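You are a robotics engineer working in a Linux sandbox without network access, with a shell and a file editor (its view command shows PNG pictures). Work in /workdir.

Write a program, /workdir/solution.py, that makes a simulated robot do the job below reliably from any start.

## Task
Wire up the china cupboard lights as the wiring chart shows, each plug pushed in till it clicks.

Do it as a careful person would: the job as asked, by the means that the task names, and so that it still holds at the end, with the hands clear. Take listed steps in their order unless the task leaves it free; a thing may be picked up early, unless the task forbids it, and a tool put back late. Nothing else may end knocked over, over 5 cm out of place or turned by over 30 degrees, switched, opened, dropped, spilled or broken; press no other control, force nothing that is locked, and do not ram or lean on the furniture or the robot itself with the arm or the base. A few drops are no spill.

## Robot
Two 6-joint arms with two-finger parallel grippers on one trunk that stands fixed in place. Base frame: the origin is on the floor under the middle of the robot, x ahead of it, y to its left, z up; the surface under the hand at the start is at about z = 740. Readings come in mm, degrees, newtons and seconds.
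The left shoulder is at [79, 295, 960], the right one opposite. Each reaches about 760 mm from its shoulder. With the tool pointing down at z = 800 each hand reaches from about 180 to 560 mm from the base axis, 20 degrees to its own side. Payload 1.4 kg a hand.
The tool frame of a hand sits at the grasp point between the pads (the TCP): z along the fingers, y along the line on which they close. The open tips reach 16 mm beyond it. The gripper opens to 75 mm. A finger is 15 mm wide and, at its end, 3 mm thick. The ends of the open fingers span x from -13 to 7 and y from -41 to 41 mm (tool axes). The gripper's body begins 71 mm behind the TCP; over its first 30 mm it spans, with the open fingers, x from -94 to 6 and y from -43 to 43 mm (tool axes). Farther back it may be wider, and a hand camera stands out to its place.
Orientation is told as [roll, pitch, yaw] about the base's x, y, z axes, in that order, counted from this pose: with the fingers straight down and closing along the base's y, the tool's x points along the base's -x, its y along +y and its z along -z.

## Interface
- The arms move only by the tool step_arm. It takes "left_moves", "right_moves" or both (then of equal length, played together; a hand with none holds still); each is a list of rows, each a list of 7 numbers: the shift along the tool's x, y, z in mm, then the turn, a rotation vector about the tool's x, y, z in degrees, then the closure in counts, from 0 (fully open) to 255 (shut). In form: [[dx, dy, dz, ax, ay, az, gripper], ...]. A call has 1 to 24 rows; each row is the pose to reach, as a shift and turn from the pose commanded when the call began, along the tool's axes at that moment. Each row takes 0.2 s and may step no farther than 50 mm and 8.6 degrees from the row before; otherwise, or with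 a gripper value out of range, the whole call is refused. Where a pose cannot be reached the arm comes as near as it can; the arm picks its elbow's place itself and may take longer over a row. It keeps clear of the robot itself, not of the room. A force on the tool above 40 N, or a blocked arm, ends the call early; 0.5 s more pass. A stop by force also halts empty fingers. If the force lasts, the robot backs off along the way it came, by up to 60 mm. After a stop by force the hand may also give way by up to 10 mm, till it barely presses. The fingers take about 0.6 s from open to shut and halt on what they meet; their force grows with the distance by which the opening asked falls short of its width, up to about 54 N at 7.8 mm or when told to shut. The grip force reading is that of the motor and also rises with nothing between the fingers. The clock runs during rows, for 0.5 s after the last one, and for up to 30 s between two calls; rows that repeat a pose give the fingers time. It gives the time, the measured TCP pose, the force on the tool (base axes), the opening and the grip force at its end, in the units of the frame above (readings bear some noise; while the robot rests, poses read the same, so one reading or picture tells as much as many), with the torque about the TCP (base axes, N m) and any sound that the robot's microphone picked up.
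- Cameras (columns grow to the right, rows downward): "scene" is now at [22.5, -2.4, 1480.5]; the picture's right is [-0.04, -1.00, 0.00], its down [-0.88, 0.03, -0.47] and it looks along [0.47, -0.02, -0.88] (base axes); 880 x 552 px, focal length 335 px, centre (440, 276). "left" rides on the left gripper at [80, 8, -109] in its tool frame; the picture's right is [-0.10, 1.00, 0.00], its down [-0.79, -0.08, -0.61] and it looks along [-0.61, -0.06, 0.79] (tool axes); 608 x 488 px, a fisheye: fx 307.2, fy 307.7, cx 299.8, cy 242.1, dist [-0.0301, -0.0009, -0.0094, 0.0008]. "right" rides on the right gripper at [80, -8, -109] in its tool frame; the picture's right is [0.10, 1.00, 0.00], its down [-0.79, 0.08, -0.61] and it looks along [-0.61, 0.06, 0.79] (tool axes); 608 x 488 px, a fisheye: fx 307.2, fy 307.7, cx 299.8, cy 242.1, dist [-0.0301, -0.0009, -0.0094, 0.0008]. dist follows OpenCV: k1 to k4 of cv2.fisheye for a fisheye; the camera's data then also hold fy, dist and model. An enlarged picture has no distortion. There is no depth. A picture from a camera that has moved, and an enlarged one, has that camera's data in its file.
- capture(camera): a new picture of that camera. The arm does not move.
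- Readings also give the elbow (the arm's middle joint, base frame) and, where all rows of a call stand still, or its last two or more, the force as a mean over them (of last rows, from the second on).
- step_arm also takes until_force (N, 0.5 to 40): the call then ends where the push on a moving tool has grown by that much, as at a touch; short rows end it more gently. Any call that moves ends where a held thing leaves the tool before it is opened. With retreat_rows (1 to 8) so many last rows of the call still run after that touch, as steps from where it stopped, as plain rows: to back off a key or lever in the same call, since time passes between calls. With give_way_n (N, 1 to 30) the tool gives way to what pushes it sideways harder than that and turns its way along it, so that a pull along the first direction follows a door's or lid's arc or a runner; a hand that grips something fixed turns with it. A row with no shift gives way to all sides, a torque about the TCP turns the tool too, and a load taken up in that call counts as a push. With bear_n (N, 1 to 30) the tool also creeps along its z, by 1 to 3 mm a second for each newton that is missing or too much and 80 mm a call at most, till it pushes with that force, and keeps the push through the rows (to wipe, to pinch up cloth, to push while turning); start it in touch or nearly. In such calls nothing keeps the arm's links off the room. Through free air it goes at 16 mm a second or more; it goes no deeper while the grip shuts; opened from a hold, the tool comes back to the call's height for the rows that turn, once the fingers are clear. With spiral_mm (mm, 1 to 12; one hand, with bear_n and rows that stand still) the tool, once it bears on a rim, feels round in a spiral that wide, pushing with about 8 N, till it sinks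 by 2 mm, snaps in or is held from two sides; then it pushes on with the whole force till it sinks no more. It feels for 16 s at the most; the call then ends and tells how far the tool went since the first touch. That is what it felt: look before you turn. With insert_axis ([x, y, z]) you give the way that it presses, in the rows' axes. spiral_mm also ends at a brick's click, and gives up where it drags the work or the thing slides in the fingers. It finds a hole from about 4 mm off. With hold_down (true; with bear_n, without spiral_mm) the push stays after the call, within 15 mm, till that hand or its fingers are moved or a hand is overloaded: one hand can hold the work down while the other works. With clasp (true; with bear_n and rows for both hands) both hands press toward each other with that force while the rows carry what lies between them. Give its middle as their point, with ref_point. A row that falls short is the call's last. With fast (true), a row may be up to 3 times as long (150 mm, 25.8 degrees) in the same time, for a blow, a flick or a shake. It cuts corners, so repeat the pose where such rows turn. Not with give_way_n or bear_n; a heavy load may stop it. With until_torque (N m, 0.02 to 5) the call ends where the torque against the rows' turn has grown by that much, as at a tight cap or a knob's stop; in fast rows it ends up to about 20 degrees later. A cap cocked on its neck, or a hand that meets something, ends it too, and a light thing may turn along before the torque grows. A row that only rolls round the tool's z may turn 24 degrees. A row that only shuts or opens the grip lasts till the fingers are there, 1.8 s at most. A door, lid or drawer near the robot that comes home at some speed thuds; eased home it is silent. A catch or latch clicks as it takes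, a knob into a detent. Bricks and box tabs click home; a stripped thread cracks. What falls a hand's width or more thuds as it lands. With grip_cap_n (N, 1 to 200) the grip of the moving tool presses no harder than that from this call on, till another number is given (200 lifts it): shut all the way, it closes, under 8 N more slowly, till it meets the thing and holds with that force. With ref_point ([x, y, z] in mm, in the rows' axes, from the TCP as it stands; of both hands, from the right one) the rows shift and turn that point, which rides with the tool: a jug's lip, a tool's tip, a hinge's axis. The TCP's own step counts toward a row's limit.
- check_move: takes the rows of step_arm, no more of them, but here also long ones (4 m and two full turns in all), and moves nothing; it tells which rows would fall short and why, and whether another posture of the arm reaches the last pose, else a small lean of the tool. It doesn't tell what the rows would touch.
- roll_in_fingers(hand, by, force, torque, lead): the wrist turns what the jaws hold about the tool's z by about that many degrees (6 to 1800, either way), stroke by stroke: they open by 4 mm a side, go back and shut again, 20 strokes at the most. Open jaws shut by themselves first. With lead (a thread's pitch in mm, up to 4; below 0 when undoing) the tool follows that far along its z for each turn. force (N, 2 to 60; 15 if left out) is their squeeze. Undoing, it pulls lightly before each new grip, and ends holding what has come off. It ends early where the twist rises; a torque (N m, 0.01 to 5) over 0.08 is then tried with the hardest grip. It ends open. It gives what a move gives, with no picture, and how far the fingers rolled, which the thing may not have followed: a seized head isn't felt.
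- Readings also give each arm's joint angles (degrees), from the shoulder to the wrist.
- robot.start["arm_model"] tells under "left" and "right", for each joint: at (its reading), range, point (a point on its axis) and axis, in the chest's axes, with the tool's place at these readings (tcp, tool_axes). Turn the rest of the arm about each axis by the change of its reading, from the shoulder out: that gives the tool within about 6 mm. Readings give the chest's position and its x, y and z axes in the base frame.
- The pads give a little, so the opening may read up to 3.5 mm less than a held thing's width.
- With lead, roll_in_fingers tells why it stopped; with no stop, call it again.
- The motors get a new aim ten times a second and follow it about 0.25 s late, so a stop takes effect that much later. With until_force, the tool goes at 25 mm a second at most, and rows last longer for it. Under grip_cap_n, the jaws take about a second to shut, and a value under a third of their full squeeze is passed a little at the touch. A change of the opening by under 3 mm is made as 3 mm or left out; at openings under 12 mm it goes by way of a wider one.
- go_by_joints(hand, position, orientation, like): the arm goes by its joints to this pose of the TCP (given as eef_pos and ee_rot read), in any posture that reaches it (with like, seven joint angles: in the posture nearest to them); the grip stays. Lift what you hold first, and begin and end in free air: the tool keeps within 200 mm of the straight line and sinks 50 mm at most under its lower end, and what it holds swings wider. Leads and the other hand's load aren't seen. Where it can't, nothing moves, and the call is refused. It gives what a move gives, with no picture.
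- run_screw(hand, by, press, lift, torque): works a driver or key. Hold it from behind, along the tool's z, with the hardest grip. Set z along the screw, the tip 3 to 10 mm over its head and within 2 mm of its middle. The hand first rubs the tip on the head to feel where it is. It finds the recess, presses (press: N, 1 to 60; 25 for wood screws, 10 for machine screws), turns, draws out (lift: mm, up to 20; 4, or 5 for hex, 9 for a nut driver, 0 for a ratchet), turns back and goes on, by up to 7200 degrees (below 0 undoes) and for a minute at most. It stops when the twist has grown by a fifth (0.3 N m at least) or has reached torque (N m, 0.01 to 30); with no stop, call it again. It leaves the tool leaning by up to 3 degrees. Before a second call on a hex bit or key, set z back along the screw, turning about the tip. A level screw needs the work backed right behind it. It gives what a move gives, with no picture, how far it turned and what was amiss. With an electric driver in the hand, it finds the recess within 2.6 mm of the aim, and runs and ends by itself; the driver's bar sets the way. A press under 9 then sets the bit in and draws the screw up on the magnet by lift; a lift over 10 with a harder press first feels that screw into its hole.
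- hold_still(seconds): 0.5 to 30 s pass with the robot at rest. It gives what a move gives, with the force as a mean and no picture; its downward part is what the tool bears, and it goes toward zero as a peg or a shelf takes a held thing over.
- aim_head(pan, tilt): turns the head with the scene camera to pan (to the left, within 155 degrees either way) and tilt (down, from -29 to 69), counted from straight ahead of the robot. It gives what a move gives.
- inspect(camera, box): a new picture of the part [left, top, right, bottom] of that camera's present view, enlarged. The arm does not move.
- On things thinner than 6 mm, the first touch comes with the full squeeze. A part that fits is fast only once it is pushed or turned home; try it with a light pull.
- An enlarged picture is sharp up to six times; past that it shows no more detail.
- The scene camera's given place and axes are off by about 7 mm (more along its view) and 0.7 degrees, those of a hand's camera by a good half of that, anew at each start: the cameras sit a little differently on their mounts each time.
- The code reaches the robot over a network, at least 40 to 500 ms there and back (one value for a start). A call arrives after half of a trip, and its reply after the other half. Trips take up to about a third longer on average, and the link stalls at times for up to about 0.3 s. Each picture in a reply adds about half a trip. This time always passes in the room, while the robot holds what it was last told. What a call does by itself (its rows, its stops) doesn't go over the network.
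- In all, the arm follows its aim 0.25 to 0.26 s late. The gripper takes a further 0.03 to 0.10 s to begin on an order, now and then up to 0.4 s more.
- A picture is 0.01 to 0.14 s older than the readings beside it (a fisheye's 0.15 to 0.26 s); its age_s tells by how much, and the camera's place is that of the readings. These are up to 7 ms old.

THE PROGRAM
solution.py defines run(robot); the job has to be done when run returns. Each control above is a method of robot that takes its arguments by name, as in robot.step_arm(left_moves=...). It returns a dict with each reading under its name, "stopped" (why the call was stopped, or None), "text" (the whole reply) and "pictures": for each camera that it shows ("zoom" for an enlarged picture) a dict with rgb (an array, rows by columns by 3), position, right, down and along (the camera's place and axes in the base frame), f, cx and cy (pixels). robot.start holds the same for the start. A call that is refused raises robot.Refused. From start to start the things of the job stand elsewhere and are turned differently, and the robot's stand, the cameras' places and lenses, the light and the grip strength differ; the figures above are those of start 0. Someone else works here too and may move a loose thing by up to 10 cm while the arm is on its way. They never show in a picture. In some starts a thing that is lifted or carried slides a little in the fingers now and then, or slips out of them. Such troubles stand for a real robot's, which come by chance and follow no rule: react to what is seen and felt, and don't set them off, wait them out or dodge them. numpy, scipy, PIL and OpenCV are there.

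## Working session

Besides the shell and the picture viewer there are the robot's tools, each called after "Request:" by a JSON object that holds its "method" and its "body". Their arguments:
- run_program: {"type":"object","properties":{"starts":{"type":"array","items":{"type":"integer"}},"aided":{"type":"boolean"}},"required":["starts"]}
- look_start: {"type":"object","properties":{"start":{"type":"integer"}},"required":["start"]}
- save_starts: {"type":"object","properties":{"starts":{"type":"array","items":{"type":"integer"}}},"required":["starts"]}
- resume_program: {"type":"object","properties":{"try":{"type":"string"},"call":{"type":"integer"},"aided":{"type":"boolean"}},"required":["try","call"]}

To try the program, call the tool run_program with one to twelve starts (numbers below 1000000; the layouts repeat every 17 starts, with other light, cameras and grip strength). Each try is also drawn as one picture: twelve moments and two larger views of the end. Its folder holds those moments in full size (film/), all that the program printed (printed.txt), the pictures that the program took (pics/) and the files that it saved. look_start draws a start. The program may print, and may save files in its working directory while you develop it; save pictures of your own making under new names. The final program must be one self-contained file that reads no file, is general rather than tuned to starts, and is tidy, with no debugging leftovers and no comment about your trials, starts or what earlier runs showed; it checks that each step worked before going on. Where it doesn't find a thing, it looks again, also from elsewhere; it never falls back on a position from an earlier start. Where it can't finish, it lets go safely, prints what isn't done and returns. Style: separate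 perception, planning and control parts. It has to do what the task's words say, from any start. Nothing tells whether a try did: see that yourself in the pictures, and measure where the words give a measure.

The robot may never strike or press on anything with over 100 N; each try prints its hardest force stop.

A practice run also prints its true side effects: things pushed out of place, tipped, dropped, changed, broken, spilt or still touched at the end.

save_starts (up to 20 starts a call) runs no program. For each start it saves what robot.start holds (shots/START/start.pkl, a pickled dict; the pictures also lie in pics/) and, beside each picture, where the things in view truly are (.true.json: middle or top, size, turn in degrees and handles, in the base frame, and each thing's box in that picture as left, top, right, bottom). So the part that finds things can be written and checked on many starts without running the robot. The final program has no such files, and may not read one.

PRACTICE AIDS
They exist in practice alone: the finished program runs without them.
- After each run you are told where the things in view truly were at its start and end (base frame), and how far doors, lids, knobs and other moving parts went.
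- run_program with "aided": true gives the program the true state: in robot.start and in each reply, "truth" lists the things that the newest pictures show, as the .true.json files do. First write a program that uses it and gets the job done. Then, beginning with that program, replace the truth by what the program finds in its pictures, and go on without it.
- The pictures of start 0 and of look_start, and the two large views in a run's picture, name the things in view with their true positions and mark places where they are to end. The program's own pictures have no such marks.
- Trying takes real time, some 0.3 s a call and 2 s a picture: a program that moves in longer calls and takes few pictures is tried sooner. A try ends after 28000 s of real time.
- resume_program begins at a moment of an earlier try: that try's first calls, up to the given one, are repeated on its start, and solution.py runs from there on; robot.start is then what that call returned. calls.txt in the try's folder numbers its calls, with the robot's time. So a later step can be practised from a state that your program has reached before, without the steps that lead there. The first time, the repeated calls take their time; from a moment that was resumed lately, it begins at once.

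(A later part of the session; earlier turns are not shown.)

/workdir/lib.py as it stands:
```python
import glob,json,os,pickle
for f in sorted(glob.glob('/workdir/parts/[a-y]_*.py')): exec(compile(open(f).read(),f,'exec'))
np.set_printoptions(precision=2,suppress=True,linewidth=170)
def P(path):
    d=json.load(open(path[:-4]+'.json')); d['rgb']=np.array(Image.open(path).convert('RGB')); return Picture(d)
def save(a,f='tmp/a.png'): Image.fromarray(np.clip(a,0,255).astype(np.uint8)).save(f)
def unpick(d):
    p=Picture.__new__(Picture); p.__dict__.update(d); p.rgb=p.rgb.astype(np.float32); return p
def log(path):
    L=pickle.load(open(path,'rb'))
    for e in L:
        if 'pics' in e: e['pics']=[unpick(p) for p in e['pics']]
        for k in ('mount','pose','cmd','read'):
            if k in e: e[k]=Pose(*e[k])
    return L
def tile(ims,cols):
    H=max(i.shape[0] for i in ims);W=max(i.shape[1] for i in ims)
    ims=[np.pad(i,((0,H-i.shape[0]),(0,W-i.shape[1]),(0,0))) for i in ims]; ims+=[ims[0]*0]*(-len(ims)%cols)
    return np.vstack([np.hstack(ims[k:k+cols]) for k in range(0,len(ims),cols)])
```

```bash
cd /workdir && cat parts/n_skill.py
```

```text
# ======================================================================================
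# Control: taking, carrying and plugging in
# ======================================================================================

CARRY_HEIGHTS = (85.0, 115.0)
CARRY_X = -75.0
HELD_WIDTHS, CORD_WIDTHS = (10.0, 12.8), (0.9, 4.0)
GOOD_HOLD = np.array([[4.8, -2, -13.3, -6, -3.5], [11.2, 2, -2.0, 8, 3.5]])
LEAST_SUPPORT = 0.6
SEEN_AHEAD = 3.6  # how far ahead of its true place the hand's top view shows a plug
WIGGLE = (3, 5, 3, -3, -5, -3, 0)  # twisting a plug while it is pushed eases the friction


class Setback(Exception):
    """A step did not work; the job goes on from a fresh look."""


class Hand:
    """What one arm does with plugs."""

    def __init__(self, arm, filled):
        self.arm, self.filled, self.calibrated = arm, filled, False
        self.colour, self.state = None, USUAL_HOLD

    def calibrate(self):
        """Find the camera's true place on the tool, with the open fingertips in front of the plain table."""
        arm, pictures = self.arm, []
        arm.closure = 0
        for y in (260, 200, 140, 80, 20):
            above = Pose([-190, arm.calibration.row.inverse()(arm.sign * y * Y)[1], 110], tool_rotation(0, -15, 0))
            arm.move(above, step=45)
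            pictures.append(arm.photograph(10 * Z, 260))
            finds = [find_fingertips(pictures[:count], arm.mount, arm.opening) for count in (len(pictures) - 1, 9) if count]
            if len(pictures) > 2 and all(finds) and np.linalg.norm(finds[0].p - finds[1].p) < 1:
                break
        print(arm.side, "mount", arm.mount.p, *[f and f.p for f in finds], len(pictures))
        arm.mount = finds[-1] or arm.mount
        self.calibrated = arm.locate([arm.photograph()], self.filled, 25) and finds[-1] is not None

    def travel(self, target, step):
        """Rise, cross at the lowest height that clears everything, and come down to a pose."""
        arm, start = self.arm, self.arm.pose
        for height in CARRY_HEIGHTS:
            ends = [Pose([min(pose.p[0], CARRY_X), pose.p[1], max(pose.p[2], height)], pose.R) for pose in (start, target)]
            if all(clearance(between(*ends, share), 30, self.filled) > 12 for share in np.linspace(0, 1, 15)):
                break
        if not (arm.move(*ends, step=step) or arm.move(ends[1], step=step)) or not arm.move(target, step=12, rest=1):
            raise Setback("the hand did not get there")

    def find_plug(self, expected):
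        """Look for a loose plug with the hand's camera, near where it is expected."""
        arm = self.arm
        picture = arm.photograph()
        reach = 16 if arm.locate([picture], self.filled) else 28
        middle = np.round(expected.middle[:2]).astype(int)
        view = TopView([picture], arm.camera, middle - 80, middle + 80, [arm.mask(picture)])
        near = [plug for plug in view.plugs(expected.colour) if abs(wrap(plug.yaw - expected.yaw)) < 20
                and np.linalg.norm(plug.middle - expected.middle) < reach]
        if not near:
            raise Setback(f"the {expected.colour} plug is not where it was")
        plug = max(near, key=lambda plug: plug.score)
        print("  see", (plug.middle - expected.middle)[:2], round(plug.score, 2), reach == 16 and arm.surprise)
        return Plug(plug.colour, plug.middle - SEEN_AHEAD * heading(plug.yaw), plug.yaw), view

    def touch_down(self, pose):
        """Sink to a pose that has the fingertips on the table, barely pressing."""
        arm = self.arm
        if not arm.move(pose.shifted(10 * Z), step=10):
            raise Setback("something is in the way of the fingers")
        arm.nudge(pose.shifted(-0.5 * Z), step=4)
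        if arm.pose.p[2] > pose.p[2] + 0.7:
            arm.nudge(pose.shifted(-0.5 * Z))
        print("  down", arm.pose.p - pose.p, arm.force)

    def sight_plug(self, picture=None):
        """The state of the plug between the fingers; None if it is not clearly seen."""
        arm = self.arm
        picture = picture or arm.photograph(LEVEL.inverse()(USUAL_HOLD[:3]))
        fit = PlugOutline(picture, LEVEL @ arm.mount, self.colour).fit(USUAL_HOLD)
        print("  state", fit.state, round(fit.support, 2), arm.opening)
        unmoved = np.all(np.abs(fit.state - self.state) < [2, 0.5, 1, 2.5, 1.5])
        return fit.state if fit.support > LEAST_SUPPORT - 0.25 * unmoved else None

    def take(self, plug, grip):
        """Close the fingers on a loose plug; one that sits badly in them is taken again where it is seen to lie."""
        arm = self.arm
        if not self.calibrated:
            self.calibrate()
        arm.closure = closure(34)
        self.travel(grasp_pose(plug.middle, plug.yaw, grip).shifted(HOVER * Z), step=45)
        plug, view = self.find_plug(plug)
        opening, clutter = choose_opening(view, plug, grip)
        print("  opening", opening, "clutter", round(clutter, 2))
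        for attempt in range(3):
            arm.grip(opening, rest=0 if attempt == 0 else 3)
            self.touch_down(grasp_pose(plug.middle, plug.yaw, grip))
            arm.grip(0, rest=5)
            self.colour, self.state = plug.colour, USUAL_HOLD
            if not HELD_WIDTHS[0] < arm.opening < HELD_WIDTHS[1]:
                raise Setback(f"the fingers closed to {arm.opening} mm, which is not one plug")
            state = self.sight_plug() if grip.pitch < -20 and abs(grip.swing) < 90 else None
            if state is None:
                return
            self.state = state
            if np.all(state > GOOD_HOLD[0]) and np.all(state < GOOD_HOLD[1]):
                return
            tip = arm.pose @ tip_in_tool(state)
            plug = Plug(plug.colour, tip(-PLUG_NOSE * X), yaw_of(tip.R[:, 0]))
            grip = Grip(np.clip(WORK_PITCH - np.degrees(np.arcsin(tip.R[2, 0])), -44, -22), 0, 0)

    def check_grip(self):
        if self.arm.opening < HELD_WIDTHS[0] - 2:
            raise Setback("the plug has slipped out")

    def sight_tip(self, socket):
        """Measure the held plug and the row; gives the pose of the pin's tip, from the socket."""
        arm = self.arm
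        self.check_grip()
        pictures = [arm.photograph(), arm.photograph(LEVEL.inverse()(USUAL_HOLD[:3]))]
        if not arm.locate(pictures, self.filled):
            raise Setback("the labels round the socket are not seen")
        state = self.sight_plug(pictures[1])
        if state is None:
            raise Setback("the plug is not seen between the fingers")
        self.state = state
        tip = (arm.pose @ tip_in_tool(state)).shifted(-SOCKETS[socket])
        print("  tip", tip.p, np.degrees(tip.R[1:, 0]), arm.surprise)
        return tip

    def sight_line(self, roll):
        """The way from the camera to the held pin's tip, for each mm along the plug."""
        tip = tip_in_tool(self.state)
        ray = turn(roll * X) @ tip.R.T @ (tip.p - self.arm.mount.p)
        return ray / ray[0]

    def approach_pose(self, socket, gap, roll):
        """The pin comes in along the camera's line of sight, so that it meets the socket whatever its true distance."""
        return plugging_pose(socket, self.state, 0, roll).shifted(-gap * self.sight_line(roll))

    def line_up(self, socket, roll):
        """Bring the pin's tip close to the socket; gives the gap that is left and where it is bound, from the middle."""
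        for steps_left in range(6, -1, -1):
            tip = self.sight_tip(socket)
            if clearance(plugging_pose(socket, self.state, -PIN_LENGTH, roll), 12, self.filled) < 0.5:
                raise Setback("the plug sits badly in the fingers")
            gap, miss = -tip.p[0], tip.p - tip.p[0] * self.sight_line(roll)
            print("  miss", miss[1:])
            if not steps_left or (gap < 7.5 and np.linalg.norm(miss) < 1.2 and np.degrees(np.linalg.norm(tip.R[1:, 0])) < 2):
                return gap, miss
            self.arm.nudge(self.approach_pose(socket, np.clip(gap / 2.6, max(3.0, min(gap - 1, 3 + np.linalg.norm(miss))), 8), roll))

    def has_entered(self, socket):
        """Whether the line of sight to the pin's tip runs into the socket."""
        tip = self.sight_tip(socket).p
        ray = unit(tip + SOCKETS[socket] - self.arm.camera.p)
        nearest = tip - ray * np.clip(tip[1:] @ ray[1:] / (ray[1:] @ ray[1:]), -2, 2)
        return np.linalg.norm(nearest[1:]) < 1.3 and nearest[0] > -3

    def plug_in(self, socket):
        arm = self.arm
        roll = choose_roll(arm, socket, self.state, self.filled)
        if roll is None:
            raise Setback("the plug sits badly in the fingers")
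        self.travel(self.approach_pose(socket, 18, roll), step=20)
        for attempt in range(3):
            if attempt:
                arm.move(self.approach_pose(socket, 34, roll), self.approach_pose(socket, 18, roll), step=8, rest=1)
            gap, miss = self.line_up(socket, roll)
            pin, arm.snapped = tip_in_tool(self.state).p, False
            anchor = arm.commanded.shifted(arm.in_base((gap + 3.5) * self.sight_line(roll) - 0.6 * miss))
            arm.glide([anchor], 2.0)
            arm.lean(anchor, pin, [1, 2, 3, 4, 5, 5])
            if arm.snapped or self.has_entered(socket):
                self.press(anchor, pin, 5, push_limit(arm, socket, self.state, roll))
                stronger = roll if arm.snapped else strongest_roll(arm, socket, self.state, roll, self.filled)
                if stronger != roll:
                    anchor = self.roll_in_socket(socket, anchor, roll, stronger)
                    self.press(anchor, pin, 9, push_limit(arm, socket, self.state, stronger) + 2)
            else:
                print("  MISSED")
            if arm.snapped:
                return
            self.draw_out(anchor, pin)
        raise Setback("the plug did not click in")

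    def press(self, anchor, pin, force, most):
        """Push harder step by step, up to the click or the limit.  After a click, push the plug home and ease off."""
        arm, trail = self.arm, []
        while not arm.snapped and force < most - 0.5:
            step = min(2 if force > 8 else 4, most + 0.5 - force)
            force += step
            if not arm.lean(anchor, pin, force - step * np.array([0.6, 0.3, 0, 0, 0, 0, 0]), WIGGLE):
                force = 2
                break
            trail.append("%d:%.0f/%.1f" % (force, -arm.force[0], arm.pose(pin)[0] - 0.27 * force))
        if arm.snapped:
            home = anchor.shifted(arm.in_base((PIN_LENGTH - 3.5) * X))
            force = np.clip(force, 12, most - 3)
            if arm.stopped:
                arm.lean(home, pin, np.linspace(2, force, 7))
            arm.lean(home, pin, [force] * len(WIGGLE), WIGGLE)
            trail.append("home %.1f" % (arm.pose(pin)[0] - 0.27 * force))
            arm.lean(home, pin, np.linspace(0 if arm.stopped else force - 2, 0, 7))
        else:
            arm.lean(anchor, pin, np.linspace(force, 8, 5))
        print("  PUSH", arm.side, "most", round(most), "force", round(force), arm.snapped, *trail)

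    def roll_in_socket(self, socket, anchor, roll, new_roll):
        """Roll the hand about the entered pin, keeping a light push on it; gives the command that holds it there."""
        arm, pin = self.arm, tip_in_tool(self.state).p
        poses = [arm.as_read(plugging_pose(socket, self.state, -3, angle)) for angle in np.linspace(roll, new_roll, 13)]
        sag = pose_error(anchor, poses[0])
        anchors = [Pose(pose.p + sag[:3], turn(sag[3:]) @ pose.R) for pose in poses]
        arm.glide([arm.kinematics.leaning(pose, 8 * arm.in_base(X), pin, arm.angles) for pose in anchors], 45.0)
        print("  ROLLED", new_roll)
        return anchors[-1]

    def draw_out(self, anchor, pin):
        """Pull straight back, harder step by step, until the pin is out of the socket."""
        arm = self.arm
        back = anchor.shifted(arm.in_base(-12 * X))
        arm.glide([back], 4.0)
        for force in range(2, 16, 2):
            if arm.pose(pin)[0] < -4:
                break
            arm.lean(back, pin, [-force])
        arm.glide([back], 10.0, rest=1)

    def feel_table(self, pose):
        """Sink toward a pose until the fingertips stop on the table."""
        arm = self.arm
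        if not arm.move(pose.shifted(9 * Z), step=12):
            raise Setback("something is in the way of the fingers")
        for _ in range(5):
            height = arm.pose.p[2]
            if not arm.glide([arm.commanded.shifted(-4 * Z)], 4.0) or height - arm.pose.p[2] < 1.6:
                break
        print("  felt", arm.pose.p - pose.p, arm.force)

    def lift(self, lift):
        """Take a lead by the middle of its cord, carry it hanging and lay it down."""
        arm, grasp = self.arm, lift.rising[0]
        if not self.calibrated:
            self.calibrate()
        arm.closure = closure(CORD_OPENING + 12)
        self.travel(grasp.shifted(HOVER * Z), step=45)
        picture = arm.photograph()
        located = arm.locate([picture], self.filled)
        corner = np.round(grasp.p[:2]).astype(int)
        view = TopView([picture], arm.camera, corner - 180, corner + 180, [arm.mask(picture)])
        shift = match_cord(view, lift.lead, grasp.p, 16)
        print("  cord", shift, located and arm.surprise)
        if shift is None:
            raise Setback(f"the {lift.lead.colour} lead is not where it was")
        arm.closure = closure(CORD_OPENING)
        self.feel_table(grasp.shifted(shift))
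        arm.grip(0, rest=5)
        widths = [arm.opening]
        if not CORD_WIDTHS[0] < arm.opening < CORD_WIDTHS[1]:
            raise Setback(f"the fingers closed to {arm.opening} mm, which is not one cord")
        for path, step in ((lift.rising[1:], 10), (lift.crossing, 22), (lift.laying, 10)):
            arm.move(*path, step=step, rest=3)
            widths.append(arm.opening)
            if arm.opening < 0.2:
                raise Setback("the cord has slipped out")
        print("  widths", widths)

    def lay_down(self, spot, grip):
        pose = grasp_pose(spot.middle, spot.yaw, grip._replace(swing=180 * round(grip.swing / 180)))
        self.travel(pose.shifted(45 * Z), step=20)
        self.check_grip()
        self.arm.locate([self.arm.photograph()], self.filled)
        self.touch_down(pose)

    def survey(self, earlier):
        """Look the table over from above, with the hand's camera."""
        arm = self.arm
        arm.closure = 0
        base_y = arm.calibration.row.inverse()(np.zeros(3))[1]
        arm.move(Pose([-70, base_y + 150 * arm.sign, 300], tool_rotation(0, 20, 0)), step=45, rest=1)
        picture = arm.photograph()
        arm.locate([picture], self.filled)
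        survey = Survey(TopView([picture], arm.camera, SURVEY_LOW, SURVEY_HIGH, [arm.mask(picture)]), self.filled, earlier)
        arm.park()
        return survey

    def let_go(self):
        """Open a little, rise clear and park."""
        arm = self.arm
        if arm.closure > closure(20):
            arm.grip(21)
        self.colour, pose = None, arm.pose
        up = unit(np.cross(X, pose.R[:, 1])) if pose.p[2] > 30 and pose.R[1, 1] > 0.5 else Z
        clear = pose.shifted(28 * up - 6 * X)
        arm.move(clear, step=10)
        arm.move(Pose([min(clear.p[0] - 10, -50), clear.p[1], max(clear.p[2], 130)], pose.R), step=20)
        arm.park()

    def give_up(self):
        """After a setback: put what is held on the table, straight below, and leave."""
        arm = self.arm
        if self.colour and arm.opening > 3 and arm.pose.p[2] > TIP_DROP + 8:
            pose = arm.pose
            below = Pose([min(pose.p[0], CARRY_X - 20), pose.p[1], TIP_DROP], tool_rotation(0, WORK_PITCH, yaw_of(-pose.R[:, 0])))
            arm.move(Pose([*below.p[:2], pose.p[2]], pose.R), Pose([*below.p[:2], pose.p[2]], below.R), step=10)
            try:
                self.touch_down(below)
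            except Setback:
                pass
        self.let_go()
```

```bash
cd /workdir && ls runs/028_start14 runs/028_start14/film | head -40; ls tmp | head -80; ls exp
```

```text
runs/028_start14:
calls.txt
film
film.png
log.txt
pics
printed.txt
solution.py
tape.pkl

runs/028_start14/film:
00_0s.png
01_34s.png
02_74s.png
03_116s.png
04_170s.png
05_246s.png
06_310s.png
07_438s.png
08_604s.png
09_745s.png
10_871s.png
11_1005s.png
a.png
b.png
chk2.py
coll.py
em.py
ft.py
k.txt
lay.py
lay2.py
loc_014_start0.pkl
loc_014_start4.pkl
m.png
m0.png
m1.png
m2.png
ou.py
q.py
q2.py
r.py
refit.py
rolls.py
seat.py
surveys.pkl
views.pkl
base.py
block.py
block2.py
chk.py
collect.py
common.py
explore006.py
ins1.py
ins2.py
lift1.py
rec.py
resume.json
side.py
stage.py
```

View /workdir/start0/pics/000_scene.png

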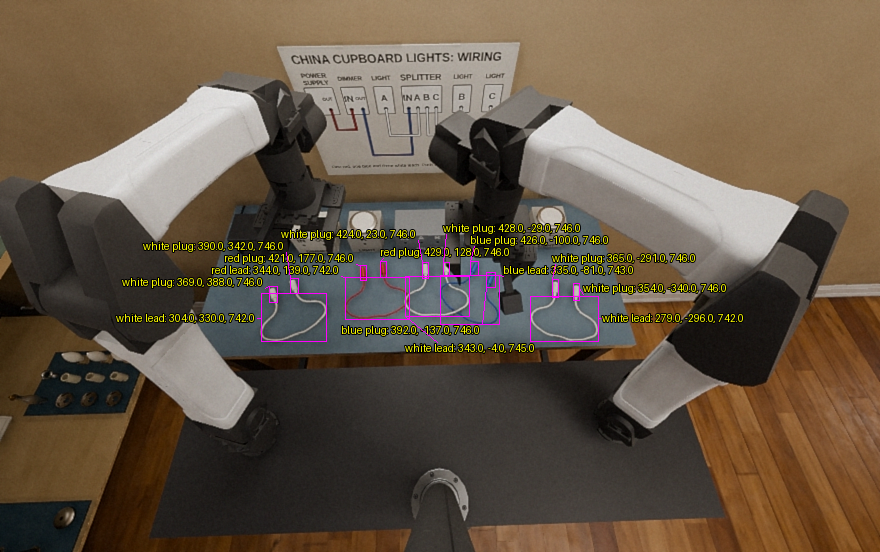

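View /workdir/runs/028_start14/film.png

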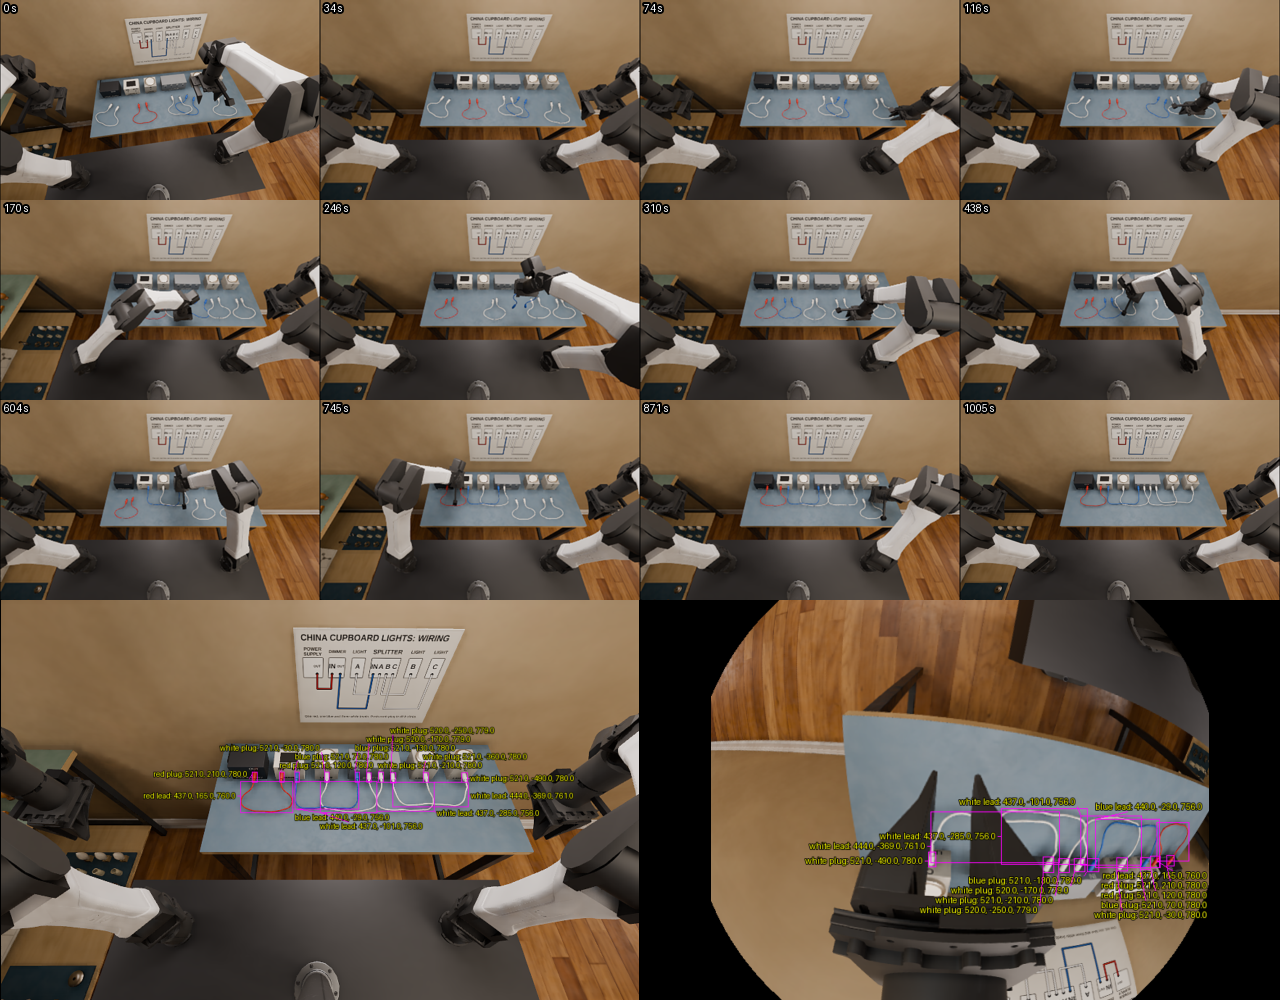

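```bash
cd /workdir && cat view.py; cat runs/028_start14/printed.txt | head; du -sh runs; df -h /workdir | tail -1; grep -c . runs/028_start14/calls.txt; grep -h "state" runs/028_start*/log.txt | wc -l
```

```text
# usage: view.py run:call ... [cols=N] [w=608]  (pictures from tapes; hand pictures are turned upright)
exec(open('/workdir/lib.py').read())
exec(open('/workdir/exp/rec.py').read().split('_run=run')[0])
import sys
_T={}
def tape(run):
    if run not in _T: _T[run]=_load(f'/workdir/runs/{run}/tape.pkl')
    return _T[run]
def pic(run,n): return list(_unpack(tape(run)[n][2])['pictures'].values())[0]
def top(run,n):
    pics=[Picture(pic(run,k)) for k in (n-2,n-1,n)]
    g=Pose([520,-70,740],np.eye(3)).inverse()@pics[0].stated_pose
    cam=locate_camera(pics,g,g.p,[60,120,15,.6,.6,3],(200,110))[0]
    return pics,cam
if __name__=='__main__':
    o=dict(cols=3,w=500); ims=[]
    for a in sys.argv[1:]:
        if '=' in a: k,v=a.split('='); o[k]=int(v); continue
        run,ns=a.split(':'); run=run if 'start' in run else run.replace('_','_start')
        for n in ns.split(','):
            if n[0]=='s':
                pics,cam=top(run,int(n[1:])); xs,ys=np.mgrid[60:-290:-0.75,550:-470:-0.75]; pts=np.stack([xs,ys,0*xs+6],-1); im=np.zeros(pts.shape,np.float32)
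                for p in pics:
                    px=p.pixels(cam.inverse()(pts)); m=p.shows(px); im[m]=p.sample(px)[m]
            else:
                e=tape(run)[int(n)]; im=pic(run,int(n))['rgb']
                if e[1].get('camera')!='scene': im=im[::-1,::-1]
            im=np.ascontiguousarray(cv2.resize(im,None,fx=o['w']/im.shape[1],fy=o['w']/im.shape[1],interpolation=cv2.INTER_AREA)).astype(np.float32)
            im=255*(im/255)**0.75
            cv2.putText(im,f'{run} {n}',(4,14),0,0.45,(255,255,0),1); ims.append(im)
    save(tile(ims,o['cols']))
All ten plugs have clicked in.
3.9G	runs
/dev/vda        252G  5.5G   76G   7% /
546
324
```

```bash
cd /workdir && cp -r parts old/v4 && python -c "import pyflakes" ; python -c "import pycodestyle"; awk 'length>120 && !/print\(/ {print FILENAME": "FNR": "length}' parts/*.py; grep -h SURVEY runs/028_start*/log.txt | tail -0; for s in 1 6 10 12 13 14; do grep SURVEY runs/028_start$s/log.txt | tail -2 | cut -c1-200; done
```

```text
parts/e_hand.py: 9: 121
parts/e_hand.py: 107: 123
parts/i_plan.py: 46: 124
parts/i_plan.py: 60: 121
parts/i_plan.py: 61: 125
parts/i_plan.py: 62: 128
parts/i_plan.py: 98: 121
parts/j_layout.py: 68: 129
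parts/j_layout.py: 88: 129
parts/j_layout.py: 90: 123
parts/j_layout.py: 111: 124
parts/j_layout.py: 134: 122
parts/j_layout.py: 143: 121
parts/j_layout.py: 150: 127
parts/j_layout.py: 159: 123
parts/k_next.py: 53: 122
parts/l_head.py: 31: 127
parts/l_head.py: 34: 122
parts/m_arm.py: 106: 124
parts/m_arm.py: 108: 126
parts/m_arm.py: 135: 130
parts/n_skill.py: 35: 124
parts/n_skill.py: 46: 123
parts/n_skill.py: 143: 121
parts/n_skill.py: 150: 125
parts/n_skill.py: 152: 133
parts/n_skill.py: 285: 123
parts/n_skill.py: 306: 130
520 SURVEY w13[lC -92,-243,18] 
552 SURVEY 
502 SURVEY w10[lC -87,-248,12] 
541 SURVEY 
575 SURVEY w11[lC -85,-243,16] 
608 SURVEY 
546 SURVEY w12[lC -86,-248,12] 
579 SURVEY 
468 SURVEY w9[lC -81,-245,16] 
501 SURVEY 
491 SURVEY w12[lC -87,-238,20] 
546 SURVEY Traceback (most recent call last):
  File "<string>", line 1, in <module>
    import pyflakes
ModuleNotFoundError: No module named 'pyflakes'
Traceback (most recent call last):
  File "<string>", line 1, in <module>
    import pycodestyle
ModuleNotFoundError: No module named 'pycodestyle'
```

```bash
cd /workdir && cat > tmp/st.py <<'E'
import re,glob,sys,numpy as np
np.set_printoptions(precision=1,suppress=True,linewidth=170)
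for f in sorted(glob.glob(f'runs/{sys.argv[1]}_start*/log.txt')):
    prev=None
    for l in open(f):
        if ' MOVE ' in l: prev=None
        m=re.match(r'(\d+)\s+state \[(.*)\] ([\d.]+) ([\d.]+)',l)
        if m:
            s=np.array(m[2].split(),float)
            if prev is not None and (np.abs(s-prev)>[2.5,0.8,1.2,3,2.5]).any(): print(f.split('/')[1],m[1],prev,s,m[3],m[4])
            prev=s
E
python tmp/st.py 028 | head -50
```

```text
028_start14 245 [ 8.2 -0.  -9.8 -0.2  0.1] [ 9.2  0.  -9.8  4.2 -0. ] 0.87 11.5
028_start14 255 [ 9.2  0.  -9.8  4.2  0.1] [ 8.9 -0.  -9.4  7.6 -0.1] 0.86 11.5
028_start14 524 [ 8.   0.  -9.8 -0.2  0.4] [ 8.4  0.  -9.6  3.9  0.6] 0.92 11.5
028_start6 195 [ 9.1 -0.1 -9.8 -0.  -0.2] [ 9.6 -0.3 -9.5  3.5 -0.7] 0.85 11.4
```

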